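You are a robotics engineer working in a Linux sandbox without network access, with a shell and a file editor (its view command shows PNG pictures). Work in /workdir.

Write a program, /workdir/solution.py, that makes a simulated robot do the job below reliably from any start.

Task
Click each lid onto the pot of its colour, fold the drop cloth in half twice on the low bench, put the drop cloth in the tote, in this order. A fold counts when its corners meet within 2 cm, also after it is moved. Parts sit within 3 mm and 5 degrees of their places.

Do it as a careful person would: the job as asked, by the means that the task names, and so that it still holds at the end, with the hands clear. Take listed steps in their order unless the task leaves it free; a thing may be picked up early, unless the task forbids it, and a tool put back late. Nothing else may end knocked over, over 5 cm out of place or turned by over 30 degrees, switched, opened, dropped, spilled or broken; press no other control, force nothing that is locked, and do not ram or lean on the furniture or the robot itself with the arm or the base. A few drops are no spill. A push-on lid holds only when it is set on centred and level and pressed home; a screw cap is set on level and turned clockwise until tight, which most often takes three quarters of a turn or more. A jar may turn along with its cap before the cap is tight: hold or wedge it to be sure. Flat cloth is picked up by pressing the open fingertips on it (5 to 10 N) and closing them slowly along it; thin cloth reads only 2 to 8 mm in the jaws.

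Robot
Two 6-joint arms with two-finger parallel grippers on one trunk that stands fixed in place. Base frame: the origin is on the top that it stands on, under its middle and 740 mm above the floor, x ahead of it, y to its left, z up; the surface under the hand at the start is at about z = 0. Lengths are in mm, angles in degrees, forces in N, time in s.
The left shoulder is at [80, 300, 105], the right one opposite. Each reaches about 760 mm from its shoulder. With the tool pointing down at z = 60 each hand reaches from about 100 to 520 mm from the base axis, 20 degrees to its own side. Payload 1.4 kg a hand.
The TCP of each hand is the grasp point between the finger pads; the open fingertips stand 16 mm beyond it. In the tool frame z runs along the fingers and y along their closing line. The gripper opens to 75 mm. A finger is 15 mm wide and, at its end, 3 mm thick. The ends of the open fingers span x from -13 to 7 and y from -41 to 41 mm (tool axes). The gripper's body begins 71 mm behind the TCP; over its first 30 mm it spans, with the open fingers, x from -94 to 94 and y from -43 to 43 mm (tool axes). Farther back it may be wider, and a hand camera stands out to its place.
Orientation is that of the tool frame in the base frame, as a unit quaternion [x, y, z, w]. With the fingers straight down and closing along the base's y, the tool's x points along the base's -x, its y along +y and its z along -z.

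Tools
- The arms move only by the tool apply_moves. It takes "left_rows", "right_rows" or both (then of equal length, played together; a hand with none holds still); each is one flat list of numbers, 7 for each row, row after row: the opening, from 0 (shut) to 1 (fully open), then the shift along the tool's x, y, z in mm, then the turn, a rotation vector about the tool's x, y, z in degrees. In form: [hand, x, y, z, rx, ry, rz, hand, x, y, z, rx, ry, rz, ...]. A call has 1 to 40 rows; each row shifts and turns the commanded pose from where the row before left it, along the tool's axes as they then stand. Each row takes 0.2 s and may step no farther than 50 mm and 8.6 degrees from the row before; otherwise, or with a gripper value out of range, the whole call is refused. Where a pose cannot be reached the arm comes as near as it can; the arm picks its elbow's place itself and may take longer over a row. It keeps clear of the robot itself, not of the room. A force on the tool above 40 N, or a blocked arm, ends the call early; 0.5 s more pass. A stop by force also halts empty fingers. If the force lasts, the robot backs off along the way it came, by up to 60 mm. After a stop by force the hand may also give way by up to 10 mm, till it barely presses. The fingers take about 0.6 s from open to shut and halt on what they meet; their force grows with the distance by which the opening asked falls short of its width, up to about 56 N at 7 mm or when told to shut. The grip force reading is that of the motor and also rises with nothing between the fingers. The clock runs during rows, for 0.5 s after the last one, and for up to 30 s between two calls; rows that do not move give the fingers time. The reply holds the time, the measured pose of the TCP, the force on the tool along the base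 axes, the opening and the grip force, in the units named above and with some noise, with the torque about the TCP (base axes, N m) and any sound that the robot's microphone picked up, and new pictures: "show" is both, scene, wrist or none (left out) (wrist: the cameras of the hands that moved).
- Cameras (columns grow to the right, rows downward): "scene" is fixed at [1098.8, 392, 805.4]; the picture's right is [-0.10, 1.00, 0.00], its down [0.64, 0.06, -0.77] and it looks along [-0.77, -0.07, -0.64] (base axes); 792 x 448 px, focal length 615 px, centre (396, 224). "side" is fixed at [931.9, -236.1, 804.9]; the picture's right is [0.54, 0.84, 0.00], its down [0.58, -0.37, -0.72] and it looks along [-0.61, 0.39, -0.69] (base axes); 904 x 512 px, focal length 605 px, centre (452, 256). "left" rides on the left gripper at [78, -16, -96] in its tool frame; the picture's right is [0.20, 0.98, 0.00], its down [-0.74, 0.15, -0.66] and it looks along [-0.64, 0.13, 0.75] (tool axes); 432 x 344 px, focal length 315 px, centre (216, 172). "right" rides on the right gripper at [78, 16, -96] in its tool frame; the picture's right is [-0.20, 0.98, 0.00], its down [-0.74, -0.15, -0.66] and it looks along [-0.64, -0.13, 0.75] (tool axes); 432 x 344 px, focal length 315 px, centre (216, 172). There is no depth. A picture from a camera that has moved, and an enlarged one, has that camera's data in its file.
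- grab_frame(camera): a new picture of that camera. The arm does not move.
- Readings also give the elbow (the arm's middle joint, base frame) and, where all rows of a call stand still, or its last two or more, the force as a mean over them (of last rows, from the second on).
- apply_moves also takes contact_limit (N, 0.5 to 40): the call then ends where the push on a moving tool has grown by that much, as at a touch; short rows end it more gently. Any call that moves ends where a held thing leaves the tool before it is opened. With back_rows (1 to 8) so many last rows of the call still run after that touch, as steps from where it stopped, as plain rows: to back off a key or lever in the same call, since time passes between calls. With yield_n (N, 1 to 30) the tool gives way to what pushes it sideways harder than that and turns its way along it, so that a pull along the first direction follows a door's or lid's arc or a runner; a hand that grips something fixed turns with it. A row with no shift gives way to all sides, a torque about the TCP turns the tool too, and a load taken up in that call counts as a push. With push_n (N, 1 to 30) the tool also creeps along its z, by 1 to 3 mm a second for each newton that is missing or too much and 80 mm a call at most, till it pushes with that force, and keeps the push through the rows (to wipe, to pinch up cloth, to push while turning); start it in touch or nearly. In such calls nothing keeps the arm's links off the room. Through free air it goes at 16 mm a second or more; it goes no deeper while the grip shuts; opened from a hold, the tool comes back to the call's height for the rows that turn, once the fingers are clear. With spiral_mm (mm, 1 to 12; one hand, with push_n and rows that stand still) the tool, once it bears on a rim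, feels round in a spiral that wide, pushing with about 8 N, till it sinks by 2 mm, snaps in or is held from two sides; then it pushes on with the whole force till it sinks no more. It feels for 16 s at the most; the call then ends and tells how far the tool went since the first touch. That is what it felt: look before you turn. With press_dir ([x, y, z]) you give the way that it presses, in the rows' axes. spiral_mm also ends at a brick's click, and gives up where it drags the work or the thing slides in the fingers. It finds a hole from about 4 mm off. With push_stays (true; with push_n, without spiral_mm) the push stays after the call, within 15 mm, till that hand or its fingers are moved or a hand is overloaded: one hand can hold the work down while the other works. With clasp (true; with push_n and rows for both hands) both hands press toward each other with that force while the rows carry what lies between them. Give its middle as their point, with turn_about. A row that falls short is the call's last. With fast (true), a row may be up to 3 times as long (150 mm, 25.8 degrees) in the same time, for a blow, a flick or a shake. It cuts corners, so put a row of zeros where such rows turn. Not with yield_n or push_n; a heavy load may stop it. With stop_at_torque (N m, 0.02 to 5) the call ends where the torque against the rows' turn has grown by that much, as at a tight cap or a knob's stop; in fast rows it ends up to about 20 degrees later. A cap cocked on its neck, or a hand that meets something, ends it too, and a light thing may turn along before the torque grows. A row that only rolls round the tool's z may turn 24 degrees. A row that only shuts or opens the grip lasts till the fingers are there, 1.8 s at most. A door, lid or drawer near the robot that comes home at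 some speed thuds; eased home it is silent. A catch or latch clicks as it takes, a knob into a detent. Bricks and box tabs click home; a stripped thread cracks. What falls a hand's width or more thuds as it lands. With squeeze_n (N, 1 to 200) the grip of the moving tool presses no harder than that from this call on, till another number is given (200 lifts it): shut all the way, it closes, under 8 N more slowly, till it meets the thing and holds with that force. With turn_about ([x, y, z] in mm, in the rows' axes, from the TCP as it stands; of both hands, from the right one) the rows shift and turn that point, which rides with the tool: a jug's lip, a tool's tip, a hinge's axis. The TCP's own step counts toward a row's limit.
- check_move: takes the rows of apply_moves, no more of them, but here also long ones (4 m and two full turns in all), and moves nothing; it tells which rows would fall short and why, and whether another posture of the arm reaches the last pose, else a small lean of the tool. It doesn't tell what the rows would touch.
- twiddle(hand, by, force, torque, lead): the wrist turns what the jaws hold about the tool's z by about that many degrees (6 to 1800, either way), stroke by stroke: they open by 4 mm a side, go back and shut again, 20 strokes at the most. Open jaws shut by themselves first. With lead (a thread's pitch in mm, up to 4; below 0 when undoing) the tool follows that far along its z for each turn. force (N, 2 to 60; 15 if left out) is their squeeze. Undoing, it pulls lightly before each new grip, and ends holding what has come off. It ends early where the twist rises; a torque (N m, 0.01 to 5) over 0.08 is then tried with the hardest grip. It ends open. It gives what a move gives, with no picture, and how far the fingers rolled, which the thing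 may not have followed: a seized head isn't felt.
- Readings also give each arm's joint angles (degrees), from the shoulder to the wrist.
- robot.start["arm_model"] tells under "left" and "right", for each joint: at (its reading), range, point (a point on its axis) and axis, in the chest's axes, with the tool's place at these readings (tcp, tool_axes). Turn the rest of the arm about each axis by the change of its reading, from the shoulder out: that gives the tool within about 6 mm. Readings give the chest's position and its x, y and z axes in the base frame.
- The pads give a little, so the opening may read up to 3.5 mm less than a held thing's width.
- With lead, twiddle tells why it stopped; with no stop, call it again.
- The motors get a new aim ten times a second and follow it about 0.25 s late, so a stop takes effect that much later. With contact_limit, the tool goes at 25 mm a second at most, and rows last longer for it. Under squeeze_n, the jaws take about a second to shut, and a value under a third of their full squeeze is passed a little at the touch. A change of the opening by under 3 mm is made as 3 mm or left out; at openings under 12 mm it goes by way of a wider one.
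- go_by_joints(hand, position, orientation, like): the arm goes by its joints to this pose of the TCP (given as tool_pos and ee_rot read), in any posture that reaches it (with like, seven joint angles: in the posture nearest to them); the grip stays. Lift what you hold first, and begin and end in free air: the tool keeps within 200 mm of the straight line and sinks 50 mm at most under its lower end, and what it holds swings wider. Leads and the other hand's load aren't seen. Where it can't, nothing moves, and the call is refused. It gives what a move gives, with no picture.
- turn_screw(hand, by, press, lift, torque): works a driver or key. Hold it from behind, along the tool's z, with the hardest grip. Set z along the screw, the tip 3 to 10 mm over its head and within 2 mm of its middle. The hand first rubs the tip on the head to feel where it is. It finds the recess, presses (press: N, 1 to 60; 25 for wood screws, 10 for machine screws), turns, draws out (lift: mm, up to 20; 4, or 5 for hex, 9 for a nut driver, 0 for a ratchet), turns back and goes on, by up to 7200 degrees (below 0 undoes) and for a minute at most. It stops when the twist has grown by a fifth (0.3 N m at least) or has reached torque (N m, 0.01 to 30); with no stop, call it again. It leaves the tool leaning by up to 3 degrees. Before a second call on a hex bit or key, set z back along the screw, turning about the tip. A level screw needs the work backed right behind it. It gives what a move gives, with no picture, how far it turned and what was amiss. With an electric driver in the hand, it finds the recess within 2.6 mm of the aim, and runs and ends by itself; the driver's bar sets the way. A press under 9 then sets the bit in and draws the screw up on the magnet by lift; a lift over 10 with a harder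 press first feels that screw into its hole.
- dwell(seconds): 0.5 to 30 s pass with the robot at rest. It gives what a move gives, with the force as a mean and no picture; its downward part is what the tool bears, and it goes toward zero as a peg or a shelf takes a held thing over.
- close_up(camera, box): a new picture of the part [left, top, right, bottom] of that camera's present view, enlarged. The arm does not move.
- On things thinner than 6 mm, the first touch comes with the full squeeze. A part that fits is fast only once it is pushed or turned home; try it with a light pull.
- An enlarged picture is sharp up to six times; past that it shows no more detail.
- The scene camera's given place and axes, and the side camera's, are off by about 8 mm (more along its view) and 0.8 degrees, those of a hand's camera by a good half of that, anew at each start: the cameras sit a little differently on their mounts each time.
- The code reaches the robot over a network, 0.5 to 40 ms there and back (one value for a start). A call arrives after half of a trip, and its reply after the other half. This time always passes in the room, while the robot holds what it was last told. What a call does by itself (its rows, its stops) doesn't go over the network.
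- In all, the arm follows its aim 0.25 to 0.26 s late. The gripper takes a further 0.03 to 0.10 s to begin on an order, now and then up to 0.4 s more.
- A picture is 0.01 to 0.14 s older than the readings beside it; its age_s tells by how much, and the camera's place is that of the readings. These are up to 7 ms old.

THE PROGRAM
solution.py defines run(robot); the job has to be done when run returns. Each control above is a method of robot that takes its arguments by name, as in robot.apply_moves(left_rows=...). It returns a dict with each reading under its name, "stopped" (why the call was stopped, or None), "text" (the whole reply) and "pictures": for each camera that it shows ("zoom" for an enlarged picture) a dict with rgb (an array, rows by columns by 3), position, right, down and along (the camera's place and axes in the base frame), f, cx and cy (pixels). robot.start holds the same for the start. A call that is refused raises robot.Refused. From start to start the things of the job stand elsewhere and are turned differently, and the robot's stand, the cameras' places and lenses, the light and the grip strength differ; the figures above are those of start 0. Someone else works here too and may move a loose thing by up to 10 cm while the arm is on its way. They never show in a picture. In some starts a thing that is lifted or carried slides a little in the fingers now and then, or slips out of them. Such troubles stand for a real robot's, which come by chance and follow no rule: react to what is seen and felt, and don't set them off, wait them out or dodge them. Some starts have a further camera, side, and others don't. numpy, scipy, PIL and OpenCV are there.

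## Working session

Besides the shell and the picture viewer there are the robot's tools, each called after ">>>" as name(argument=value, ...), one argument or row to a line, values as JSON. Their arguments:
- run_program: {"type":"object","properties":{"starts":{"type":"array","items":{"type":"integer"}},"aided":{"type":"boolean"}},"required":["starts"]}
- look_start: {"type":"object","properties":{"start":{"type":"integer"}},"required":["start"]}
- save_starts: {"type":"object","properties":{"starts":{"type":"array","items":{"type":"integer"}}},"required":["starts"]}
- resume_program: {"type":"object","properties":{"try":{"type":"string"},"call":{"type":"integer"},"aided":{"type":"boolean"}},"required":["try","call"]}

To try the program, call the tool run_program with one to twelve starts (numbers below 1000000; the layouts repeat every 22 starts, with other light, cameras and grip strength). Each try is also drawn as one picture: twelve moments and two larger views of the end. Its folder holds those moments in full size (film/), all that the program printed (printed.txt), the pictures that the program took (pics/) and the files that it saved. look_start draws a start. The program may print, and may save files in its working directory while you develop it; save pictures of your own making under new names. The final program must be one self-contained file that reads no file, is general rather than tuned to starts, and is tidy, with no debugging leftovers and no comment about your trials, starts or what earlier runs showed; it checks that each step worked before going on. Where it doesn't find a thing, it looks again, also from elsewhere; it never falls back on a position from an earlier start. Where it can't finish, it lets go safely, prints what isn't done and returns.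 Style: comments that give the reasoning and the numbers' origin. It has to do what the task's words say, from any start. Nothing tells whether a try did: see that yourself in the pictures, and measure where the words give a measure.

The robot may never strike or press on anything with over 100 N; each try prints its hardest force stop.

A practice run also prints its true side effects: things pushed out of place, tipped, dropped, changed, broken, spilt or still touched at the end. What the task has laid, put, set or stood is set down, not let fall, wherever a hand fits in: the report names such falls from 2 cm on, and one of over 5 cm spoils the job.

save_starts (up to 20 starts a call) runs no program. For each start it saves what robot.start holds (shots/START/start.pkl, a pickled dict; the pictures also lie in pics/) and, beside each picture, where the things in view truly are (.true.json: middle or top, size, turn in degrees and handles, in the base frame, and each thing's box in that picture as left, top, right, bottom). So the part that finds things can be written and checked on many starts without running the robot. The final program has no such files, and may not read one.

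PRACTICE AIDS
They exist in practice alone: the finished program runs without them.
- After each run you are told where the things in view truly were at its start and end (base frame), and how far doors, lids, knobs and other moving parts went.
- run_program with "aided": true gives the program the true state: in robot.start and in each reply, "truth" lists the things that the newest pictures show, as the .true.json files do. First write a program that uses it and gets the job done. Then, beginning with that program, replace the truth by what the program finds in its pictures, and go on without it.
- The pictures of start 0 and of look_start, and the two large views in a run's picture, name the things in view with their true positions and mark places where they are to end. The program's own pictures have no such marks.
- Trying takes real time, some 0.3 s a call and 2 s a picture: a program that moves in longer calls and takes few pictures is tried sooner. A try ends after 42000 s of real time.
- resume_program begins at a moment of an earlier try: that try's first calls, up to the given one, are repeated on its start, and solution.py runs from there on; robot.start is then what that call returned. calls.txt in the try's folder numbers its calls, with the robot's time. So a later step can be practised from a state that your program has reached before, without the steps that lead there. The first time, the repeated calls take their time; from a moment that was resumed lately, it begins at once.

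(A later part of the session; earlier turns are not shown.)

View /workdir/view/a.png

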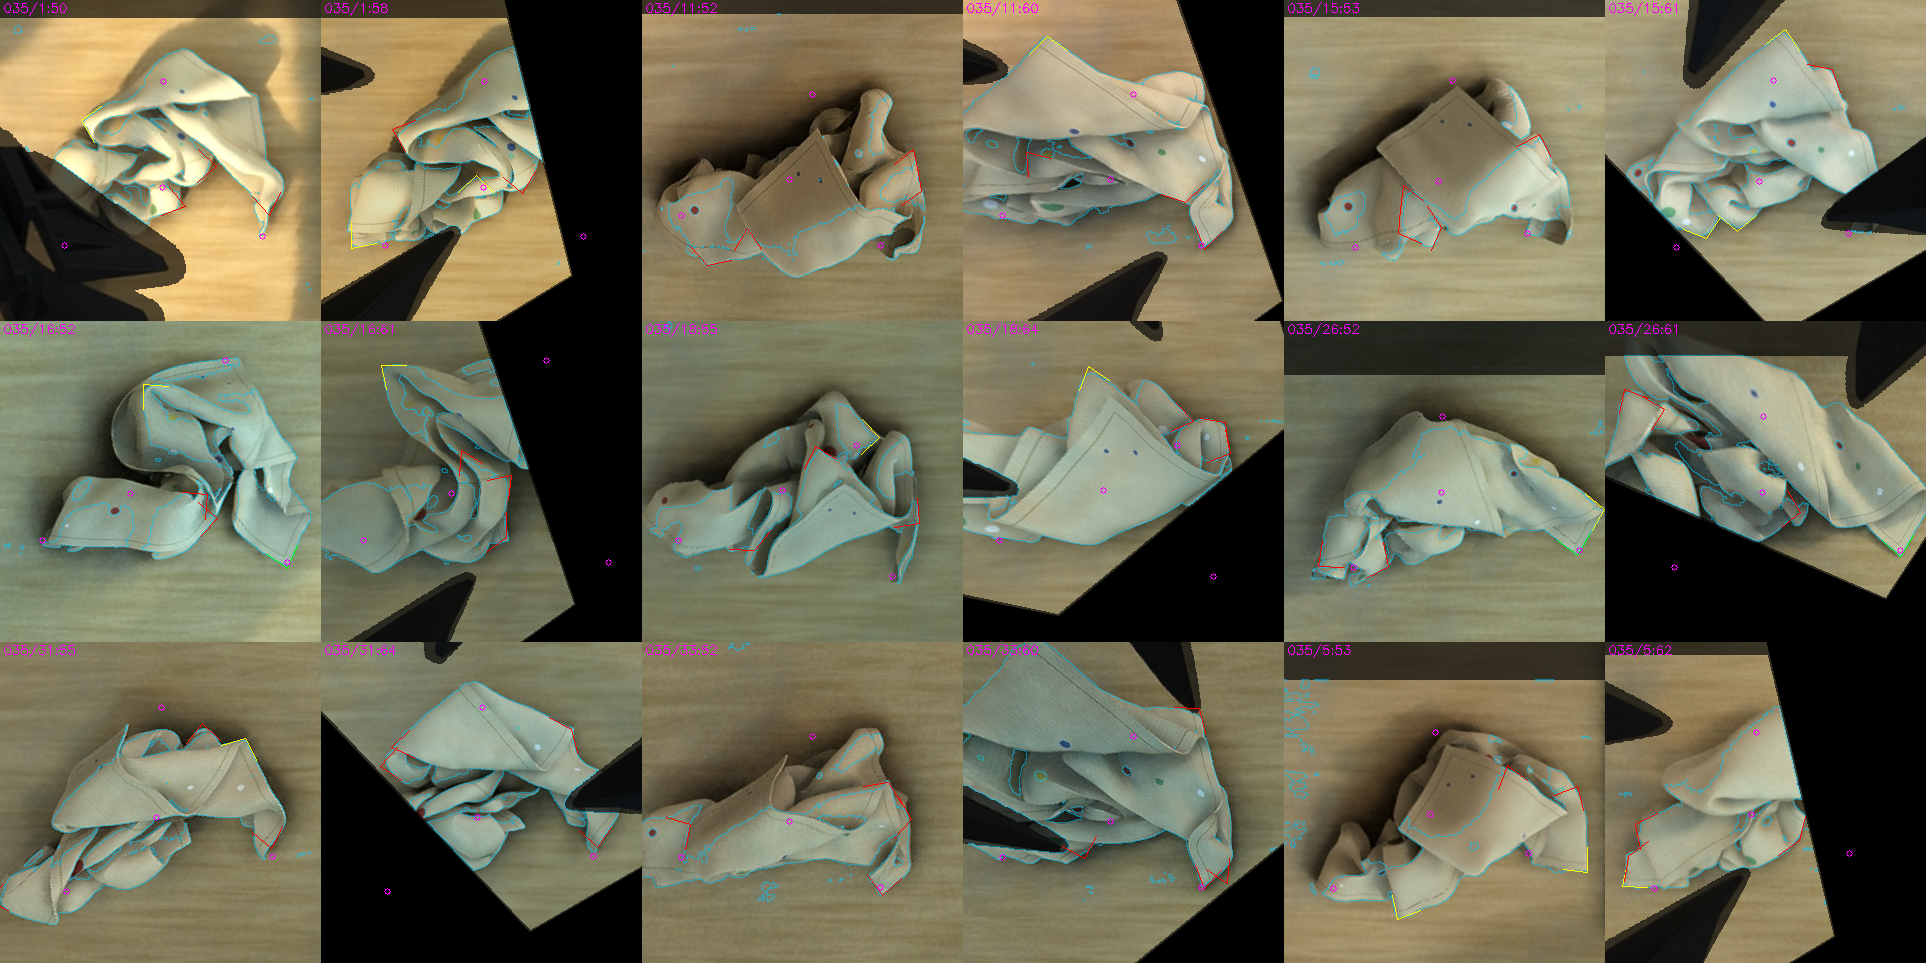

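```bash
cd /workdir && cat > src/f_hands.py <<'EOF'


# ----------------------------------------------------------------------------
# Handling cloth: where the fingertips go matters, the hand's attitude less
# ----------------------------------------------------------------------------

def posture(arm, tip, wish, seed, rounds=4):
    """Joint angles near the seed that bring the fingertips there, with the tool's axes as
    near to the wish as the joints' ranges let them be."""
    q = seed.copy()
    low, high = arm.true_angles(arm.low + 9 * DEG), arm.true_angles(arm.high - 9 * DEG)
    high[2] = 45 * DEG  # bent further, the elbow brings the hand too near the arm's foot
    for _ in range(rounds):
        points, axes, tool = arm.chain(q)
        at = points[6] + tool @ TIP
        excess = np.clip(q, low, high) - q
        # Weights in mm per radian: attitude, joint ends, size of the step.
        slopes = np.vstack([np.cross(axes, at - points[:6]).T, 8 * axes.T,
                            np.diag(40.0 * (excess != 0)), 6 * np.eye(6)])
        misfit = np.r_[tip - at, 8 * to_rotvec(wish @ tool.T), 40 * excess, np.zeros(6)]
        step = np.linalg.lstsq(slopes, misfit, rcond=None)[0]
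        q += step / max(1, np.abs(step).max() / (4 * DEG))
    return q


def through(stops, count):
    """So many points on each leg of the way through these stops."""
    return np.vstack([np.linspace(a, b, count + 1)[1:] for a, b in zip(stops, stops[1:])])


def yaw_of(tool):
    """The yaw of tool_axes."""
    return heading(tool[..., 1]) - np.pi / 2


def shortfall(value, wanted, least):
    """A cost that grows as a value falls below what is wanted; endless below the least."""
    return np.where(value < least, np.inf, np.maximum(wanted - value, 0))


class Layer:
    """Cloth that lies anywhere on the bench up to this height."""

    def __init__(self, height):
        self.height = height

    def distance(self, points):
        return points[..., 2] - self.height


class Drape:
    """Cloth that hangs from a hand."""

    def __init__(self, tip):
        self.tip = tip

    def distance(self, points):
        return post_distance(points, self.tip, 45, self.tip[2] - 20)


class Hands(LidFitter):
    # -- planning -------------------------------------------------------------

    def room(self, points):
        """How far these places lie from all that stands on the bench, and from its front edge."""
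        points = at_height(points, 0)
        # The board is 310 by 170 mm, and the bench goes on for 80 mm beyond its end.
        middle, yaw = self.board_pose
        gaps = [box_distance(points, middle, yaw, [155, 85, 999]),
                middle[0] + 230 - points[..., 0], points[..., 0] + 60, norm(points) - 60]
        gaps += [box_distance(points, at_height(arm.base, 0), 0, [45, 105, 999])
                 for arm in self.arms]
        gaps += [norm(points - at_height(lid.place, 0)) - Lid.RADIUS for lid in self.lids.values()]
        if self.tote:
            gaps.append(box_distance(points, self.tote.place, heading(self.tote.axes[:, 0]),
                                     np.r_[Tote.HALF, 999]))
        return np.min(gaps, 0)

    def strain_aloft(self, arm, tips):
        """The cost of holding the fingertips at these places in the air."""
        leans = np.arange(0, 91, 10) * DEG
        tools = tool_axes(heading(tips - arm.base)[..., None] + 0 * leans, leans)
        room = arm.room_in_joints(arm.for_tip(tips[..., None, :], tools)).max(-1) / DEG
        return shortfall(room, 22, 8) / 2 + shortfall(norm((tips - arm.base)[..., :2]), 240, 170) / 10

    def strain_at_bench(self, arm, places, yaws, spread=30, both_ways=False, opening=50):
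        """For each place the cost and the tool axes of the easiest way to touch it, facing
        within so many degrees of its yaw (or, both ways, of the opposite one)."""
        places, yaws = np.atleast_2d(places), np.atleast_1d(yaws)
        single = len(places) == 1
        off, back, lean = grid(np.arange(-spread, spread + 1, 5 if single else 15),
                               np.arange(1 + both_ways), np.arange(-20, 41, 5 if single else 10))
        tools = tool_axes(yaws[:, None] + (off + 180 * back) * DEG, lean * DEG + 0 * yaws[:, None])
        q = np.array([arm.for_tip(places[:, None] + up * UP, tools) for up in (0, 45)])
        cost = shortfall(arm.room_in_joints(q).min(0) / DEG, 14, 4)
        cost += np.abs(lean - 8) / 8 + np.abs(off) / 5 + 4 * back
        rows, best = np.arange(len(places))[:, None], np.argsort(cost)[:, :150 if single else 5]
        q, cost = q[0][rows, best], cost[rows, best]
        cost += shortfall(self.clearance(arm, q, opening, touch=30), 25, 4) / 3
        if single:
            cost += shortfall(self.gap_between(arm, q), 30, 5) / 3
        return cost.min(1), tools[rows[:, 0], best[rows[:, 0], cost.argmin(1)]]

    def plan_touch(self, arm, place, yaw, **options):
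        cost, tools = self.strain_at_bench(arm, place, yaw, **options)
        if np.isinf(cost[0]):
            raise Trouble(f"the cloth lies out of the {arm.name} hand's reach")
        return tools[0]

    # -- moving ---------------------------------------------------------------

    def tip_path(self, arm, tips, wish=None):
        """A joint path along these fingertip places. The attitude goes over to a new wish,
        and as the hand rises to fingers that point outward, which reach highest."""
        old, arm.wish = arm.wish, arm.wish if wish is None else wish
        lows = pose_line((UP, old), (UP, arm.wish), len(tips) + 1)[1][1:]
        highs = tool_axes(heading(tips - arm.base), 70 * DEG + 0 * tips[:, 2])
        share = np.clip((tips[:, 2:] - 130) / 380, 0, 1)
        path = [arm.q]
        for tip, axes in zip(tips, lows @ from_rotvec(to_rotvec(lows.swapaxes(1, 2) @ highs) * share)):
            path.append(posture(arm, tip, axes, path[-1]))
        place, tool = arm.forward(np.array(path[1:]))
        if norm(place + tool @ TIP - tips).max() > 15:
            raise Trouble(f"the {arm.name} arm cannot reach")
        return np.array(path)

    def carry(self, ways, wishes=None, speed=150.0, rest=0):
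        """Moves these arms' fingertips together through their stops."""
        paths = {arm: self.tip_path(arm, through([arm.tip, *stops], max(4, 48 // len(stops))),
                                    (wishes or {}).get(arm)) for arm, stops in ways.items()}
        arm = next(iter(paths))
        note('carry', {a.name: ways[a][-1] for a in ways}, 'gap', self.gap_between(arm, paths[arm], paths.get(self.other(arm))).min(), 'clear', [int(self.clearance(a, paths[a], touch=60).min()) for a in paths])
        if not self.follow(paths, speed, rest):
            raise Trouble(f"the cloth was not carried through: {self.reply['stopped']}")

    def among(self, cloth, move):
        """Makes a free move that also keeps off the cloth."""
        things, self.things = self.things, self.things + cloth
        try:
            return move()
        finally:
            self.things = things

    def look_at(self, arm, target, yaw, cloth, distance=270):
        """A picture of a place from about that far, as steep as can be, facing about this way."""
        off, lean, far = grid(np.arange(-90, 91, 15), np.arange(-25, 46, 10),
                              np.arange(220, 461, 40))
        tools, mount = tool_axes(yaw + off * DEG, lean * DEG), self.mounts[arm]
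        sight = tools @ (mount.ray(mount.size * [0.5, 0.28]) @ mount.tool)
        q = arm.inverse(target - far[:, None] * sight - tools @ mount.mount[0], tools)
        cost = np.abs(off) / 12 + np.abs(far - distance) / 30 + 12 * (1 + sight[:, 2])
        cost += shortfall(arm.room_in_joints(q) / DEG, 12, 4)

        def go():
            free = np.flatnonzero(self.is_free(arm, q, 20))
            for k in free[np.argsort(cost[free])][:8]:
                path = self.route(arm, q[k])
                if path is not None and self.follow({arm: path}, 260):
                    return self.hand_shot(arm)
            raise Trouble(f"the {arm.name} hand's camera cannot get at the cloth")

        return self.among(cloth, go)

    def squeeze_on(self, arm, place, tool, force=7.0):
        """From just above: presses the open fingertips on the cloth and shuts them slowly."""
        self.straight(arm, place + 7 * UP - tool @ TIP, tool, speed=50, rest=1)
        self.settle(arm, place + 6 * UP, 3, 3)
        self.dip(arm, arm.tip[2] - place[2])
        rest = arm.aim
        self.bear(arm, -force * UP, rest)
        note('pressed', arm.tip - place, self.reply[arm.name + '_force'], 'level', np.arcsin(arm.pose[1][2, 1]) / DEG)
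        # Small steps near the end would not count as an order to shut.
        widths = np.r_[np.arange(arm.grip * JAW - 8, 11, -8), 0, 0, 0]
        # Rows that stand quite still would each wait for the fingers.
        stir = np.outer(np.arange(len(widths)) % 2, np.eye(6)[5]) * 0.3 * DEG
        if not self.send({arm: arm.aim + stir}, {arm: widths / JAW}):
            self.bear(arm, -force * UP, rest)
            self.set_jaws({arm: 0})
        self.bear(arm, 0 * UP, rest, 2)
        arm.wish = tool
        note('shut', arm.tip - place, arm.opening, arm.squeeze)
EOF
python3 - <<'EOF'
from sub import *
sub('src/d_survey.py','''        self.find_lids(list({s.shot: None for s in self.sightings}))
''','''        self.find_lids(list({s.shot: None for s in self.sightings}))
        if self.pots and self.lids:
            self.lid_side = unit(np.median([lid.place for lid in self.lids.values()], 0)
                                 - np.mean([pot.place for pot in self.pots.values()], 0))

    @property
    def board_pose(self):
        """The board's middle and yaw. The pots stand in a row along it, 36 mm off its middle,
        and the lids lie on the other side."""
        places = at_height([pot.place for pot in self.pots.values()] or [self.board], 0)
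        if len(places) < len(HUES):
            return self.board, 0.0
        row = np.linalg.svd(places - places.mean(0))[2][0]
        across = np.cross(UP, row)
        return places.mean(0) + 36 * np.sign(across @ self.lid_side) * across, heading(row)
''')
sub('src/d_survey.py','''        self.board = None  # its middle
''','''        self.board, self.lid_side = None, np.zeros(3)  # about its middle; from pots to lids
''')
sub('src/a_core.py','''        self.wish = DOWN  # the tool's axes while it carries cloth, as far as the joints allow
''','''        self.wish = DOWN  # the tool's axes while it carries cloth, as far as the joints allow
        self.hold = None  # how it holds the cloth
''')
EOF
cat > src/h_spread.py <<'EOF'


# ----------------------------------------------------------------------------
# Spreading the crumpled cloth: getting the two corners of a short edge in hand
# ----------------------------------------------------------------------------

LONG, SHORT = 480.0, 330.0  # the cloth's sides
DIAGONAL = np.hypot(LONG, SHORT)


class Hold:
    """How a hand has pinched a corner, relative to the corner's bisector."""

    def __init__(self, arm, corner):
        self.neat = corner.flat
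        self.inset = (arm.tip - corner.place) @ turn(2, corner.inward) * [1, 1, 0]
        self.yaw = wrap(yaw_of(arm.pose[1]) - corner.inward)


class Frames:
    """Places on the bench with a way ahead; across runs from the far arm's side to the near
    arm's. Indexing picks some of them."""

    def __init__(self, origin, yaw, side):
        self.origin, self.yaw, self.side = origin, yaw, side

    def __getitem__(self, index):
        return Frames(self.origin[index], self.yaw[index], self.side)

    def __call__(self, ahead, across=0.0, up=0.0):
        return (self.origin + ahead * along(self.yaw)
                + across * self.side * along(self.yaw + np.pi / 2) + up * UP)


def cheapest(frames, *stages):
    """The frame with the least sum of these costs. Each stage thins out the field for the
    next, dearer one."""
    total = np.zeros(len(frames.yaw))
    for stage in stages:
        total = total + stage(frames)
        best = np.argsort(total)[:min(np.isfinite(total).sum(), 700)]
        if not len(best):
            raise Trouble("the arms find no room for the cloth")
        frames, total = frames[best], total[best]
    note('frame', frames.origin[0], frames.yaw[0] / DEG, 'cost', total[0])
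    return frames[0]


def outermost(places, way):
    """The tip of a patch of cloth in this direction, taken as a corner."""
    tip = places[(places @ way).argmax()]
    near = places[norm(places - tip) < 35]
    corner = Corner(tip, heading(unit(near.mean(0) - tip) - 0.4 * way))
    return corner


class Spreader(Hands):
    # The cloth is worked on between board and tote. The arm next to that place is called the
    # near one; the far one only just gets there.
    @cached_property
    def middle(self):
        if not self.tote:
            raise Trouble("the tote is not in sight")
        return at_height((self.board + self.tote.place) / 2, 0)

    @cached_property
    def near(self):
        return min(self.arms, key=lambda arm: norm(arm.base - self.middle))

    @property
    def far(self):
        return self.other(self.near)

    def frames(self, yaws):
        x, y, yaw = grid(np.arange(130, 620, 20.0), self.middle[1] + np.arange(-400, 401, 20),
                         yaws * DEG)
        return Frames(np.c_[x, y, 0 * x], yaw, self.near.side)

    def chart(self, shot, centre, half=150, step=1.25):
        keep(self, shot)
        return Chart(shot, at_height(centre, 0), half, self.room, step)

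    def drapes(self, height):
        return [Layer(height)] + [Drape(arm.tip) for arm in self.arms if arm.hold]

    # -- taking hold and letting go -------------------------------------------

    def pinch(self, arm, corner, inset=15.0, opening=48.0, **options):
        """Scoops a corner up: the fingertips stand on the bench to both sides of it."""
        tool = self.plan_touch(arm, corner.place + inset * along(corner.inward), corner.inward,
                               opening=opening, **options)
        self.set_jaws({arm: opening}, 2)
        above = corner.place + inset * along(corner.inward) + 42 * UP
        self.travel(arm, arm.for_tip(above, tool))
        chart = self.chart(self.hand_shot(arm), corner.place, 75, 0.75)
        seen = chart.corners(corner.place, 25, corner.inward, 32 * DEG)
        note('pinch', arm.name, corner, '->', seen[:1], 'yaw', yaw_of(tool) / DEG, 'lean', np.arccos(-tool[2, 2]) / DEG)
        if seen and seen[0].square:
            corner = seen[0]
        elif corner.square and not seen:
            raise Trouble("the cloth's corner is not where it was")
        self.squeeze_on(arm, corner.place + inset * along(corner.inward), tool)
        arm.hold = Hold(arm, corner)
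        return corner

    def let_go(self, arms):
        self.set_jaws({arm: 45 for arm in arms})
        for arm in arms:
            arm.hold = None
        self.carry({arm: [arm.tip + 15 * UP, at_height(arm.tip, max(arm.tip[2] + 20, 110))]
                    for arm in arms}, speed=120)

    # -- the heap -------------------------------------------------------------

    def find_heap(self):
        """The places where cloth lies on the bench itself: what stands higher does not fall
        on the same place in views from different sides."""
        field = square_round(self.middle, 300, 60, 0)
        self.among([Layer(100)], lambda: self.park(field[self.room(field) > 0]))
        shots = self.fixed_shots(box_corners(self.middle + 30 * UP, [300, 400, 30]))
        places = np.vstack([cloth_places([self.chart(shot, self.middle, 440, 4)]) for shot in shots])
        centre = np.median(places, 0) if len(places) > 200 else self.middle
        radial = heading(centre - self.near.base)
        self.set_jaws({self.near: JAW})
        shots = self.fixed_shots(box_corners(centre + 30 * UP, [230, 230, 30]))
        shots += [self.look_at(self.near, centre, radial + off * DEG, [Layer(100)], 400)
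                  for off in (-60, 60)]
        return cloth_places([self.chart(shot, centre, 230, 2) for shot in shots])

    def take_from_heap(self):
        """A thin end that sticks out of a heap is a single layer near a corner."""
        arm, places = self.near, self.find_heap()
        if len(places) < 300:
            raise Trouble("the cloth is not in sight")
        options = []
        for way in RING[::2]:
            corner = outermost(places, way)
            place = corner.place + 20 * along(corner.inward)
            bulk = (norm(places - corner.place) < 70).sum()
            cost = bulk / 60 - norm(corner.place - places.mean(0)) / 10 + shortfall(self.room(place), 40, 15)
            cost += self.strain_at_bench(arm, place, corner.inward, 45, True, 66)[0][0] / 2
            options.append((cost, corner))
        corner = min(options, key=lambda option: option[0])[1]
        shot = self.look_at(arm, corner.place, corner.inward, [Layer(100)], 300)
        corner = self.find_end(self.chart(shot, corner.place, 90, 1), corner.place, corner.inward, 45) or corner
        self.pinch(arm, corner, *((15, 48) if corner.flat else (20, 66)), spread=45, both_ways=True)

    def find_end(self, chart, near, inward, reach):
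        """The cloth's end that points against this heading: a flat corner, or just its tip."""
        places = cloth_places([chart])
        places = places[norm(places - near) < reach + 35]
        if len(places) * chart.step ** 2 < 300:
            return None
        tip = outermost(places, -along(inward))
        flat = [c for c in chart.corners(tip.place, 45, inward, 72 * DEG) if c.flat]
        return flat[0] if flat else tip

    # -- the tail: the lowest point of hanging cloth is a corner ---------------

    def plan_tail(self, holder, taker, length):
        def lying(f):
            return sum(shortfall(self.room(f(ahead)), 80, least) for ahead, least
                       in ((-60, 10), (0, 45), (120, -40))) / 10

        def holding(f):
            return (self.strain_aloft(holder, f(-70, 0, length + 20))
                    + self.strain_aloft(holder, f(190, 0, length - 130))
                    + np.abs(wrap(f.yaw - heading(f(0) - taker.base))) / (15 * DEG)
                    + shortfall(-norm(f(0) - at_height(taker.base, 0)), -480, -580) / 10)

        def taking(f):
            return sum(self.strain_at_bench(taker, f(ahead), f.yaw)[0] for ahead in (-30, 60)) / 2

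        return cheapest(self.frames(np.arange(-90, 91, 15)), lying, holding, taking)

    def take_tail(self, holder, taker, length):
        """Hangs the cloth from one hand and drags its tail onto the bench for the other. Gives
        about how much cloth is between them."""
        for _ in range(4):
            frame = self.plan_tail(holder, taker, length)
            start = frame(-70, 0, length + 20)
            self.among(self.drapes(100), lambda: self.park(frame(0)[None], [taker]))
            self.carry({holder: [holder.tip + 50 * UP, start]}, speed=220, rest=3)
            self.carry({holder: [frame(60, 0, length - 45), frame(190, 0, length - 130)]}, speed=130)
            self.set_jaws({taker: JAW})
            end, place = None, frame(0)
            for _ in range(3):
                shot = self.look_at(taker, place, frame.yaw, self.drapes(60))
                end = self.find_end(self.chart(shot, place), place, frame.yaw, 110)
                note('tail', place, end)
                if end and norm(end.place - place) < 55:
                    break
                place = end.place if end else place + 90 * along(frame.yaw)
            ahead = (place if end is None else end.place) - frame(0)
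            length = np.clip(length - ahead @ along(frame.yaw), 300, DIAGONAL)
            if end and np.isfinite(self.strain_at_bench(taker, end.place + 20 * along(end.inward), end.inward, 45)[0][0]):
                self.pinch(taker, end, *((15, 48) if end.flat else (18, 60)), spread=45)
                return length
        raise Trouble("the cloth's tail is not to be had")

    # -- two hands ------------------------------------------------------------

    def stretch(self, frame, ahead, up, least, most):
        """Takes the hands apart till the cloth holds them back. Gives their distance then."""
        far, near = self.far, self.near
        self.carry({far: [far.tip + 45 * UP, frame(ahead, 0, up)],
                    near: [near.tip + 45 * UP, frame(ahead, least, up)]}, speed=200, rest=1)
        span = norm(near.tip - far.tip)
        while span < most:
            self.carry({near: [near.tip + frame(0, 24) - frame(0)]}, speed=90, rest=1)
            gain, span = norm(near.tip - far.tip) - span, norm(near.tip - far.tip)
            note('span', span, gain, self.reply['left_force'], self.reply['right_force'])
            if gain < 13:
                break
        return span

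    def plan_flaps(self):
        """The origin is where the far hand ends."""
        far, near = self.far, self.near

        def lying(f):
            return sum(shortfall(self.room(f(*at)), wanted, least) for at, wanted, least in (
                ((-210, 200), 90, 40), ((-210, 350), 40, -20), ((-20, 120), 30, -30),
                ((0, 400), 40, 0))) / 8

        def holding(f):
            return sum(self.strain_aloft(arm, f(ahead, across, up))
                       for arm, across in ((far, 0), (near, 570))
                       for ahead, up in ((-270, 345), (0, 125)))

        def taking(f):
            return sum(self.strain_at_bench(near, f(*at), f.yaw)[0]
                       for at in ((-190, 220), (-240, 190))) / 2

        return cheapest(self.frames(np.arange(-40, 41, 10)), lying, holding, taking)

    def take_flap(self, length):
        """Stretched between two distant places, the cloth hangs in flaps, which lie down flat
        when dragged. The near hand lets go and takes the corner next to the far hand's."""
        far, near, frame = self.far, self.near, self.plan_flaps()
        span = self.stretch(frame, -270, 345, np.clip(length - 130, 230, 450), DIAGONAL)
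        self.carry({far: [frame(-130, 0, 240), frame(0, 0, 125)],
                    near: [frame(-130, span - 15, 240), frame(0, span - 15, 125)]}, speed=130)
        keep(self, self.fixed_shots()[-1], 'flaps')
        self.carry({near: [frame(0, min(span - 40, 400), 100), frame(0, min(span - 40, 390), 50)]})
        self.let_go([near])
        self.set_jaws({near: JAW})
        for place in (frame(-200, 210), frame(-240, 110)):
            chart = self.chart(self.look_at(near, place, frame.yaw, self.drapes(70), 300), place)
            corners = chart.corners(place, 130, frame.yaw, 64 * DEG)
            note('flaps', place, [(c, int(norm(c.place - far.tip))) for c in corners])
            for corner in corners:
                if corner.flat and SHORT - 80 < norm(corner.place - far.tip) < SHORT + 15:
                    self.pinch(near, corner, both_ways=True)
                    return True
        return False
EOF
cat > exp/util.py <<'EOF'
def V(*a): return np.array(a,float)
def truth_corners(m): return np.array([t for t in m.robot.truth if t['name']=='drop cloth'][0]['own_corners'])
def see(m,text):
    for s in m.fixed_shots()[-1:]: keep(m,s,text)
    t=[t for t in m.robot.truth if t['name']=='drop cloth']
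    if not t: note('##',text,'not in view');return
    c=np.array(t[0]['own_corners'])
    note('##',text,'t=%.0f'%m.reply['clock'],c.astype(int).tolist(),'sides',norm(c-np.roll(c,-1,0)),'open',t[0]['lies_open'],[(a.name,int(norm(c-a.tip).argmin()),int(norm(c-a.tip).min()),a.opening,a.squeeze) for a in m.arms if a.hold])
EOF
sh mk.sh <<'EOF'
def main(robot):
    m=Spreader(robot);m.survey();save(m)
    try:
        m.take_from_heap();see(m,'heap')
        L=m.take_tail(m.near,m.far,530);see(m,'tail %d'%L);save(m,'tail')
        ok=m.take_flap(L);see(m,'flap %s'%ok);save(m,'flap')
    except Trouble as t: note('TROUBLE',t);see(m,'end')
EOF
cd dev && cat > pl.py <<'EOF'
# planners on saved states
import sys,pickle,glob,time,numpy as np
import lib
np.set_printoptions(precision=0,suppress=True,linewidth=170)
def state(pat,kind,name='state'):
    class U(pickle.Unpickler):
        def persistent_load(s,n): return None if n=='robot' else getattr(lib,n)
    d=U(open(glob.glob('/workdir/runs/%s/%s.pkl'%(pat,name))[0],'rb')).load()
    m=kind.__new__(kind);m.__dict__.update(d);m.__dict__.setdefault('lid_side',np.array([0,-1.,0]));m.things=m.bodies
    return m
if __name__=='__main__':
  for st in (1,5,11,15,16,18,31):
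    m=state('035_start%d'%st,lib.Spreader);print(st,m.board_pose[0],m.middle,m.near.name);t=time.time()
    for f in (lambda:m.plan_tail(m.near,m.far,530),lambda:m.plan_tail(m.far,m.near,560),m.plan_flaps):
        try: f()
        except lib.Trouble as e: print(e)
    print(time.time()-t)
EOF
python3 pl.py
```

```text
1 [ 465. -485.    0.] [ 475. -115.    0.] right
frame [ 230. -115.    0.] -59.99999999999999 cost 1.7007304870255637
frame [210. 145.   0.] 75.0 cost 9.866042866394299
frame [ 250. -375.    0.] 0.0 cost 0.25
0.4224987030029297
5 [ 463. -486.    0.] [ 489. -122.    0.] right
frame [210. -82.   0.] -59.99999999999999 cost 1.6828350083884143
the arms find no room for the cloth
frame [470.  98.   0.] 10.0 cost 0.25
0.4003312587738037
11 [ 414. -135.    0.] [398. 250.   0.] left
frame [210.  70.   0.] 59.99999999999999 cost 0.817680165938951
the arms find no room for the cloth
frame [470. -70.   0.] 0.0 cost 0.25
0.419933557510376
15 [366. -35.   0.] [386. 320.   0.] left
frame [290. 160.   0.] 29.999999999999996 cost 7.1974384991479745
the arms find no room for the cloth
frame [430. -20.   0.] 0.0 cost 0.25
0.3357720375061035
16 [ 411. -186.    0.] [402. 202.   0.] left
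frame [210.  82.   0.] 59.99999999999999 cost 2.463098207631423
the arms find no room for the cloth
frame [ 330. -118.    0.] -40.0 cost 0.25
0.4264183044433594
18 [365. -85.   0.] [341. 313.   0.] left
frame [290. 133.   0.] 59.99999999999999 cost 1.7065283842892407
the arms find no room for the cloth
frame [550. 133.   0.] 0.0 cost 0.25
0.4640624523162842
31 [367. -33.   0.] [366. 329.   0.] left
frame [290. 189.   0.] 59.99999999999999 cost 9.23473986697674
the arms find no room for the cloth
frame [590. 149.   0.] 10.0 cost 0.25
0.38967442512512207
```

```bash
cd /workdir && python3 - <<'EOF'
from sub import *
between('src/f_hands.py','    def strain_aloft','    def strain_at_bench','''    def strain_aloft(self, arm, tips):
        """The cost of holding the fingertips at these places (N, 3) in the air."""
        leans = np.arange(0, 91, 10)
        tools = tool_axes(heading(tips - arm.base)[:, None] + 0 * leans, leans * DEG)
        q = arm.for_tip(tips[:, None], tools)
        cost = shortfall(arm.room_in_joints(q) / DEG, 20, 8) / 2 + leans / 60
        q = q[np.arange(len(q)), cost.argmin(1)]
        return (cost.min(1) + shortfall(self.clearance(arm, q, 0), 45, 15) / 10
                + shortfall(norm((tips - arm.base)[:, :2]), 260, 170) / 20)

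''')
sub('src/h_spread.py','''    for stage in stages:
        total = total + stage(frames)
        best = np.argsort(total)[:min(np.isfinite(total).sum(), 700)]
''','''    for stage, most in zip(stages, (None, 1000, 1)):
        total = total + stage(frames)
        best = np.argsort(total)[:np.isfinite(total).sum()][:most]
''')
sub('src/h_spread.py','def cheapest(frames, *stages):\n    """The frame with the least sum of these costs. Each stage thins','def cheapest(frames, *stages):\n    """The frame with the least sum of three costs. Each stage thins')
EOF
python3 build.py exp/_x.py; cd dev; python3 pl.py
```

```text
1 [ 465. -485.    0.] [ 475. -115.    0.] right
frame [250. -95.   0.] -59.99999999999999 cost 3.687051361468979
frame [250.  45.   0.] 14.999999999999998 cost 11.779012758529925
frame [390. 105.   0.] 10.0 cost 3.083333333333333
3.9253740310668945
5 [ 463. -486.    0.] [ 489. -122.    0.] right
frame [ 270. -102.    0.] -59.99999999999999 cost 4.021176142809585
the arms find no room for the cloth
frame [410.  98.   0.] 10.0 cost 3.083333333333333
3.4922797679901123
11 [ 414. -135.    0.] [398. 250.   0.] left
frame [250.  70.   0.] 59.99999999999999 cost 3.352276343172242
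the arms find no room for the cloth
frame [430. -30.   0.] 0.0 cost 3.0123616428975293
2.851392984390259
15 [366. -35.   0.] [386. 320.   0.] left
frame [250. 160.   0.] 59.99999999999999 cost 7.821814433774874
the arms find no room for the cloth
frame [430. -20.   0.] 0.0 cost 2.9166666666666665
2.70904541015625
16 [ 411. -186.    0.] [402. 202.   0.] left
frame [250. 122.   0.] 59.99999999999999 cost 4.293276593891548
the arms find no room for the cloth
frame [430. -58.   0.] -10.0 cost 3.083333333333333
2.967568874359131
18 [365. -85.   0.] [341. 313.   0.] left
frame [250. 133.   0.] 59.99999999999999 cost 4.044024994675497
the arms find no room for the cloth
frame [450. -27.   0.] 0.0 cost 2.9166666666666665
2.5309255123138428
31 [367. -33.   0.] [366. 329.   0.] left
frame [250. 149.   0.] 59.99999999999999 cost 8.308945101799928
the arms find no room for the cloth
frame [450. -31.   0.] 0.0 cost 3.0833333333333335
2.2676033973693848
```

```bash
cd /workdir && sed -i 's/leans = np.arange(0, 91, 10)/leans = np.arange(0, 121, 12)/' src/f_hands.py && python3 build.py exp/_x.py; cd dev; cat > t1.py <<'EOF'
from pl import *
m=state('035_start15',lib.Spreader)
r=np.arange(150,760,40.)
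print('   ',r)
for z in (125,200,300,400,500,580,650):
    print(z,m.strain_aloft(m.right,np.c_[60+r*.3,-300-r*.95,0*r+z]))
EOF
python3 t1.py;python3 pl.py
```

```text
    [150. 190. 230. 270. 310. 350. 390. 430. 470. 510. 550. 590. 630. 670. 710. 750.]
125 [inf  5.  2.  0.  0.  0.  0.  0.  0.  1.  1.  1.  1.  1.  1.  1.]
200 [inf  4.  2.  1.  0.  0.  1.  1.  1.  1.  1.  1.  1.  1.  1.  2.]
300 [inf  6.  2.  1.  1.  1.  1.  1.  1.  1.  1.  1.  1.  1.  2.  2.]
400 [inf  5.  3.  1.  1.  1.  1.  1.  1.  1.  1.  1.  2.  2.  2. inf]
500 [inf  5.  3.  1.  1.  1.  1.  2.  2.  2.  2.  2.  2.  8. inf inf]
580 [inf  5.  3.  2.  2.  2.  2.  2.  2.  2.  2.  7. inf inf inf inf]
650 [inf  6.  4.  2.  2.  2.  2.  2.  5. inf inf inf inf inf inf inf]
1 [ 465. -485.    0.] [ 475. -115.    0.] right
frame [230. -15.   0.] -59.99999999999999 cost 3.106649867531602
frame [330. -15.   0.] 45.0 cost 3.29843045904472
frame [390. 105.   0.] 10.0 cost 3.05
4.024625301361084
5 [ 463. -486.    0.] [ 489. -122.    0.] right
frame [210.  58.   0.] -59.99999999999999 cost 3.059529406809701
frame [210.  -2.   0.] 59.99999999999999 cost 3.279764825526651
frame [390. 138.   0.] 20.0 cost 3.211464523394468
4.089165687561035
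11 [ 414. -135.    0.] [398. 250.   0.] left
frame [250.  70.   0.] 59.99999999999999 cost 3.543768425668429
frame [250. 130.   0.] -45.0 cost 3.450609378663598
frame [430.  10.   0.] 0.0 cost 3.05
3.489211082458496
15 [366. -35.   0.] [386. 320.   0.] left
frame [250. 160.   0.] 59.99999999999999 cost 8.376122744809281
frame [290. 200.   0.] -29.999999999999996 cost 4.032747239774702
frame [430.   0.   0.] 0.0 cost 3.05
3.46342134475708
16 [ 411. -186.    0.] [402. 202.   0.] left
frame [250.  22.   0.] 59.99999999999999 cost 3.0930905567169855
frame [270.  82.   0.] -45.0 cost 3.280032745644255
frame [450.   2.   0.] 0.0 cost 3.05
4.017759561538696
18 [365. -85.   0.] [341. 313.   0.] left
frame [250. 133.   0.] 59.99999999999999 cost 4.307419300710805
frame [330. 153.   0.] -29.999999999999996 cost 3.684881107037509
frame [450.  -7.   0.] 0.0 cost 3.05
3.3165900707244873
31 [367. -33.   0.] [366. 329.   0.] left
frame [210. 149.   0.] 45.0 cost 8.425798677008418
frame [290. 189.   0.] -29.999999999999996 cost 4.119827229100865
frame [450. -31.   0.] 0.0 cost 3.05
3.002436876296997
```

>>> run_program(
  starts=[0,1,5,15,17,19,26,33],
  aided=true,
)

```text
start 0: the program ran to its end; ended at 151 s after 93 calls; force stops 0; side effects: drop cloth is still touched; picture: runs/036_start0/film.png
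truly, at the start (base frame, mm): pot lid middle [405.0, -89.0, 19.0], turned 90.0 degrees; pot lid middle [483.0, -112.0, 19.0], turned 87.0 degrees; pot lid middle [245.0, -89.0, 19.0], turned 90.0 degrees; pot lid middle [325.0, -89.0, 19.0], turned 90.0 degrees; drop cloth middle [383.0, 276.0, 29.0], its own corners [[292.0, 377.0, 1.0], [366.0, 292.0, 1.0], [316.0, 182.0, 6.0], [492.0, 251.0, 2.0]], 16% lying open; low bench top [200.0, 330.0, 0.0], turned 90.0 degrees; tote top [348.0, 734.0, 4.0], turned 92.0 degrees; paint pot board middle [365.0, -35.0, 9.0], turned 90.0 degrees; paint pot strip middle [365.0, 1.0, 33.0], turned 90.0 degrees
truly, at the end (base frame, mm): pot lid middle [405.0, -89.0, 19.0], turned 90.0 degrees; pot lid middle [483.0, -112.0, 19.0], turned 87.0 degrees; pot lid middle [245.0, -89.0, 19.0], turned 90.0 degrees; pot lid middle [325.0, -89.0, 19.0], turned 90.0 degrees; drop cloth middle [147.0, 178.0, 319.0], its own corners [[118.0, 272.0, 289.0], [146.0, 260.0, 254.0], [150.0, -20.0, 341.0], [133.0, 170.0, 155.0]], 16% lying open; low bench top [200.0, 330.0, 0.0], turned 90.0 degrees; tote top [348.0, 734.0, 4.0], turned 92.0 degrees; paint pot strip middle [365.0, 1.0, 33.0], turned 90.0 degrees; paint pot board middle [365.0, -35.0, 9.0], turned 90.0 degrees
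saved state after own call 39
saved tail after own call 88

start 1: the program ran to its end; ended at 161 s after 89 calls; force stops 0; side effects: drop cloth is still touched; picture: runs/036_start1/film.png
truly, at the start (base frame, mm): pot lid middle [505.0, -539.0, 19.0], turned 90.0 degrees; pot lid middle [585.0, -539.0, 19.0], turned 90.0 degrees; pot lid middle [345.0, -539.0, 19.0], turned 90.0 degrees; pot lid middle [425.0, -539.0, 19.0], turned 90.0 degrees; drop cloth middle [443.0, -222.0, 27.0], its own corners [[358.0, -126.0, 1.0], [416.0, -224.0, 1.0], [367.0, -324.0, 6.0], [522.0, -225.0, 1.0]], 15% lying open; low bench top [300.0, -120.0, 0.0], turned 90.0 degrees; tote top [486.0, 257.0, 4.0], turned 76.0 degrees; tote middle [486.0, 257.0, 30.0], turned 76.0 degrees; paint pot board middle [465.0, -485.0, 9.0], turned 90.0 degrees; paint pot strip middle [465.0, -449.0, 33.0], turned 90.0 degrees
truly, at the end (base frame, mm): pot lid middle [505.0, -539.0, 19.0], turned 90.0 degrees; pot lid middle [585.0, -539.0, 19.0], turned 90.0 degrees; pot lid middle [345.0, -539.0, 19.0], turned 90.0 degrees; pot lid middle [425.0, -539.0, 19.0], turned 90.0 degrees; drop cloth middle [341.0, -180.0, 94.0], its own corners [[317.0, -174.0, 175.0], [338.0, -167.0, 33.0], [206.0, -75.0, 41.0], [375.0, -116.0, 24.0]], 15% lying open; low bench top [300.0, -120.0, 0.0], turned 90.0 degrees; tote top [486.0, 257.0, 4.0], turned 76.0 degrees; paint pot strip middle [465.0, -449.0, 33.0], turned 90.0 degrees; paint pot board middle [465.0, -485.0, 9.0], turned 90.0 degrees; tote middle [486.0, 257.0, 30.0], turned 76.0 degrees
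saved state after own call 47

start 5: the program ran to its end; ended at 168 s after 94 calls; force stops 0; side effects: drop cloth is still touched; picture: runs/036_start5/film.png
truly, at the start (base frame, mm): pot lid middle [505.0, -539.0, 19.0], turned 90.0 degrees; pot lid middle [586.0, -557.0, 19.0], turned 135.0 degrees; pot lid middle [345.0, -539.0, 19.0], turned 90.0 degrees; pot lid middle [421.0, -521.0, 19.0], turned -107.0 degrees; drop cloth middle [438.0, -233.0, 30.0], its own corners [[352.0, -122.0, 1.0], [426.0, -219.0, 1.0], [387.0, -317.0, 6.0], [508.0, -224.0, 25.0]], 15% lying open; low bench top [300.0, -120.0, 0.0], turned 90.0 degrees; tote top [507.0, 243.0, 4.0], turned 88.0 degrees; tote middle [507.0, 243.0, 30.0], turned 88.0 degrees; paint pot board middle [465.0, -485.0, 9.0], turned 90.0 degrees; paint pot strip middle [465.0, -449.0, 33.0], turned 90.0 degrees
truly, at the end (base frame, mm): pot lid middle [505.0, -539.0, 19.0], turned 90.0 degrees; pot lid middle [586.0, -557.0, 19.0], turned 135.0 degrees; pot lid middle [345.0, -539.0, 19.0], turned 90.0 degrees; pot lid middle [421.0, -521.0, 19.0], turned -107.0 degrees; drop cloth middle [318.0, -121.0, 232.0], its own corners [[285.0, -91.0, 1.0], [256.0, -144.0, 46.0], [278.0, -144.0, 459.0], [326.0, -116.0, 259.0]], 9% lying open; low bench top [300.0, -120.0, 0.0], turned 90.0 degrees; tote top [507.0, 243.0, 4.0], turned 88.0 degrees; tote middle [507.0, 243.0, 30.0], turned 88.0 degrees
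saved state after own call 50
saved tail after own call 89

start 15: the program ran to its end; ended at 101 s after 59 calls; force stops 0; side effects: none; picture: runs/036_start15/film.png
truly, at the start (base frame, mm): pot lid middle [405.0, -89.0, 19.0], turned 90.0 degrees; pot lid middle [485.0, -89.0, 19.0], turned 90.0 degrees; pot lid middle [227.0, -71.0, 19.0], turned 104.0 degrees; pot lid middle [307.0, -112.0, 19.0], turned -93.0 degrees; drop cloth middle [413.0, 250.0, 28.0], its own corners [[326.0, 339.0, 1.0], [392.0, 256.0, 1.0], [340.0, 167.0, 1.0], [493.0, 242.0, 14.0]], 15% lying open; low bench top [200.0, 330.0, 0.0], turned 90.0 degrees; tote top [416.0, 680.0, 4.0], turned 79.0 degrees; paint pot board middle [365.0, -35.0, 9.0], turned 90.0 degrees; paint pot strip middle [365.0, 1.0, 33.0], turned 90.0 degrees; tote middle [416.0, 680.0, 30.0], turned 79.0 degrees
truly, at the end (base frame, mm): pot lid middle [405.0, -89.0, 19.0], turned 90.0 degrees; pot lid middle [485.0, -89.0, 19.0], turned 90.0 degrees; pot lid middle [227.0, -71.0, 19.0], turned 104.0 degrees; pot lid middle [307.0, -112.0, 19.0], turned -93.0 degrees; drop cloth middle [413.0, 250.0, 28.0], its own corners [[326.0, 339.0, 1.0], [392.0, 256.0, 1.0], [340.0, 167.0, 1.0], [493.0, 242.0, 14.0]], 15% lying open; low bench top [200.0, 330.0, 0.0], turned 90.0 degrees; tote top [416.0, 680.0, 4.0], turned 79.0 degrees; paint pot strip middle [365.0, 1.0, 33.0], turned 90.0 degrees; paint pot board middle [365.0, -35.0, 9.0], turned 90.0 degrees
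saved state after own call 48

start 17: the program ran to its end; ended at 195 s after 102 calls; force stops 0; side effects: drop cloth is still touched; picture: runs/036_start17/film.png
truly, at the start (base frame, mm): pot lid middle [428.0, -139.0, 19.0], turned -176.0 degrees; pot lid middle [510.0, -170.0, 14.0], turned -101.0 degrees; pot lid middle [245.0, -139.0, 19.0], turned 90.0 degrees; pot lid middle [325.0, -139.0, 19.0], turned 90.0 degrees; drop cloth middle [365.0, 275.0, 27.0], its own corners [[297.0, 402.0, 3.0], [343.0, 276.0, 1.0], [294.0, 160.0, 2.0], [469.0, 260.0, 1.0]], 16% lying open; low bench top [200.0, 280.0, 0.0], turned 90.0 degrees; tote top [380.0, 607.0, 4.0], turned 80.0 degrees; paint pot board middle [365.0, -85.0, 9.0], turned 90.0 degrees; paint pot strip middle [365.0, -49.0, 33.0], turned 90.0 degrees; tote middle [380.0, 607.0, 30.0], turned 80.0 degrees
truly, at the end (base frame, mm): pot lid middle [428.0, -139.0, 19.0], turned -176.0 degrees; pot lid middle [510.0, -170.0, 14.0], turned -101.0 degrees; pot lid middle [245.0, -139.0, 19.0], turned 90.0 degrees; pot lid middle [325.0, -139.0, 19.0], turned 90.0 degrees; drop cloth middle [131.0, 172.0, 340.0], its own corners [[16.0, 218.0, 199.0], [170.0, -19.0, 326.0], [162.0, 98.0, 308.0], [190.0, 214.0, 334.0]], 16% lying open; low bench top [200.0, 280.0, 0.0], turned 90.0 degrees; tote top [380.0, 607.0, 4.0], turned 80.0 degrees; paint pot strip middle [365.0, -49.0, 33.0], turned 90.0 degrees; paint pot board middle [365.0, -85.0, 9.0], turned 90.0 degrees
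saved state after own call 50
saved tail after own call 97

start 19: the program ran to its end; ended at 180 s after 104 calls; force stops 0; side effects: drop cloth is still touched; picture: runs/036_start19/film.png
truly, at the start (base frame, mm): pot lid middle [409.0, -248.0, 19.0], turned 120.0 degrees; pot lid middle [485.0, -239.0, 19.0], turned 90.0 degrees; pot lid middle [245.0, -239.0, 19.0], turned 90.0 degrees; pot lid middle [320.0, -264.0, 19.0], turned -15.0 degrees; drop cloth middle [352.0, 167.0, 27.0], its own corners [[292.0, 277.0, 1.0], [335.0, 172.0, 1.0], [292.0, 75.0, 1.0], [402.0, 119.0, 53.0]], 15% lying open; low bench top [200.0, 180.0, 0.0], turned 90.0 degrees; tote top [400.0, 551.0, 4.0], turned 109.0 degrees; paint pot board middle [365.0, -185.0, 9.0], turned 90.0 degrees; paint pot strip middle [365.0, -149.0, 33.0], turned 90.0 degrees; tote middle [400.0, 551.0, 30.0], turned 109.0 degrees
truly, at the end (base frame, mm): pot lid middle [409.0, -248.0, 19.0], turned 120.0 degrees; pot lid middle [485.0, -239.0, 19.0], turned 90.0 degrees; pot lid middle [245.0, -239.0, 19.0], turned 90.0 degrees; pot lid middle [320.0, -264.0, 19.0], turned -15.0 degrees; drop cloth middle [195.0, 185.0, 293.0], its own corners [[169.0, 291.0, 338.0], [210.0, 296.0, 201.0], [177.0, -20.0, 296.0], [216.0, 154.0, 134.0]], 18% lying open; low bench top [200.0, 180.0, 0.0], turned 90.0 degrees; tote top [400.0, 551.0, 4.0], turned 109.0 degrees; paint pot strip middle [365.0, -149.0, 33.0], turned 90.0 degrees; paint pot board middle [365.0, -185.0, 9.0], turned 90.0 degrees
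saved state after own call 48
saved tail after own call 99

start 26: the program ran to its end; ended at 190 s after 105 calls; force stops 0; side effects: drop cloth is still touched; picture: runs/036_start26/film.png
truly, at the start (base frame, mm): pot lid middle [443.0, -173.0, 19.0], turned 68.0 degrees; pot lid middle [553.0, -191.0, 19.0], turned 103.0 degrees; pot lid middle [295.0, -189.0, 19.0], turned 90.0 degrees; pot lid middle [365.0, -215.0, 19.0], turned -74.0 degrees; drop cloth middle [460.0, 177.0, 26.0], its own corners [[374.0, 268.0, 1.0], [449.0, 180.0, 1.0], [391.0, 42.0, 1.0], [525.0, 179.0, 1.0]], 17% lying open; low bench top [250.0, 230.0, 0.0], turned 90.0 degrees; tote top [398.0, 597.0, 4.0], turned 105.0 degrees; paint pot board middle [415.0, -135.0, 9.0], turned 90.0 degrees; paint pot strip middle [415.0, -99.0, 33.0], turned 90.0 degrees; tote middle [398.0, 597.0, 30.0], turned 105.0 degrees
truly, at the end (base frame, mm): pot lid middle [443.0, -173.0, 19.0], turned 68.0 degrees; pot lid middle [553.0, -191.0, 19.0], turned 103.0 degrees; pot lid middle [295.0, -189.0, 19.0], turned 90.0 degrees; pot lid middle [365.0, -215.0, 19.0], turned -74.0 degrees; drop cloth middle [201.0, 176.0, 321.0], its own corners [[194.0, 301.0, 239.0], [185.0, 285.0, 238.0], [179.0, -49.0, 336.0], [201.0, 131.0, 200.0]], 15% lying open; low bench top [250.0, 230.0, 0.0], turned 90.0 degrees; tote top [398.0, 597.0, 4.0], turned 105.0 degrees; paint pot strip middle [415.0, -99.0, 33.0], turned 90.0 degrees; paint pot board middle [415.0, -135.0, 9.0], turned 90.0 degrees
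saved state after own call 49
saved tail after own call 97

start 33: the program ran to its end; ended at 104 s after 61 calls; force stops 0; side effects: none; picture: runs/036_start33/film.png
truly, at the start (base frame, mm): pot lid middle [455.0, -189.0, 19.0], turned 90.0 degrees; pot lid middle [559.0, -176.0, 19.0], turned 25.0 degrees; pot lid middle [285.0, -186.0, 19.0], turned 28.0 degrees; pot lid middle [375.0, -189.0, 19.0], turned 90.0 degrees; drop cloth middle [388.0, 212.0, 31.0], its own corners [[333.0, 333.0, 1.0], [369.0, 225.0, 1.0], [303.0, 134.0, 1.0], [454.0, 202.0, 34.0]], 14% lying open; low bench top [250.0, 230.0, 0.0], turned 90.0 degrees; tote top [390.0, 640.0, 4.0], turned 82.0 degrees; paint pot board middle [415.0, -135.0, 9.0], turned 90.0 degrees; paint pot strip middle [415.0, -99.0, 33.0], turned 90.0 degrees; tote middle [390.0, 640.0, 30.0], turned 82.0 degrees
truly, at the end (base frame, mm): pot lid middle [455.0, -189.0, 19.0], turned 90.0 degrees; pot lid middle [559.0, -176.0, 19.0], turned 25.0 degrees; pot lid middle [285.0, -186.0, 19.0], turned 28.0 degrees; pot lid middle [375.0, -189.0, 19.0], turned 90.0 degrees; drop cloth middle [388.0, 212.0, 31.0], its own corners [[333.0, 333.0, 1.0], [369.0, 225.0, 1.0], [303.0, 134.0, 1.0], [454.0, 202.0, 34.0]], 14% lying open; low bench top [250.0, 230.0, 0.0], turned 90.0 degrees; tote top [390.0, 640.0, 4.0], turned 82.0 degrees; paint pot board middle [415.0, -135.0, 9.0], turned 90.0 degrees; paint pot strip middle [415.0, -99.0, 33.0], turned 90.0 degrees
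saved state after own call 49
```

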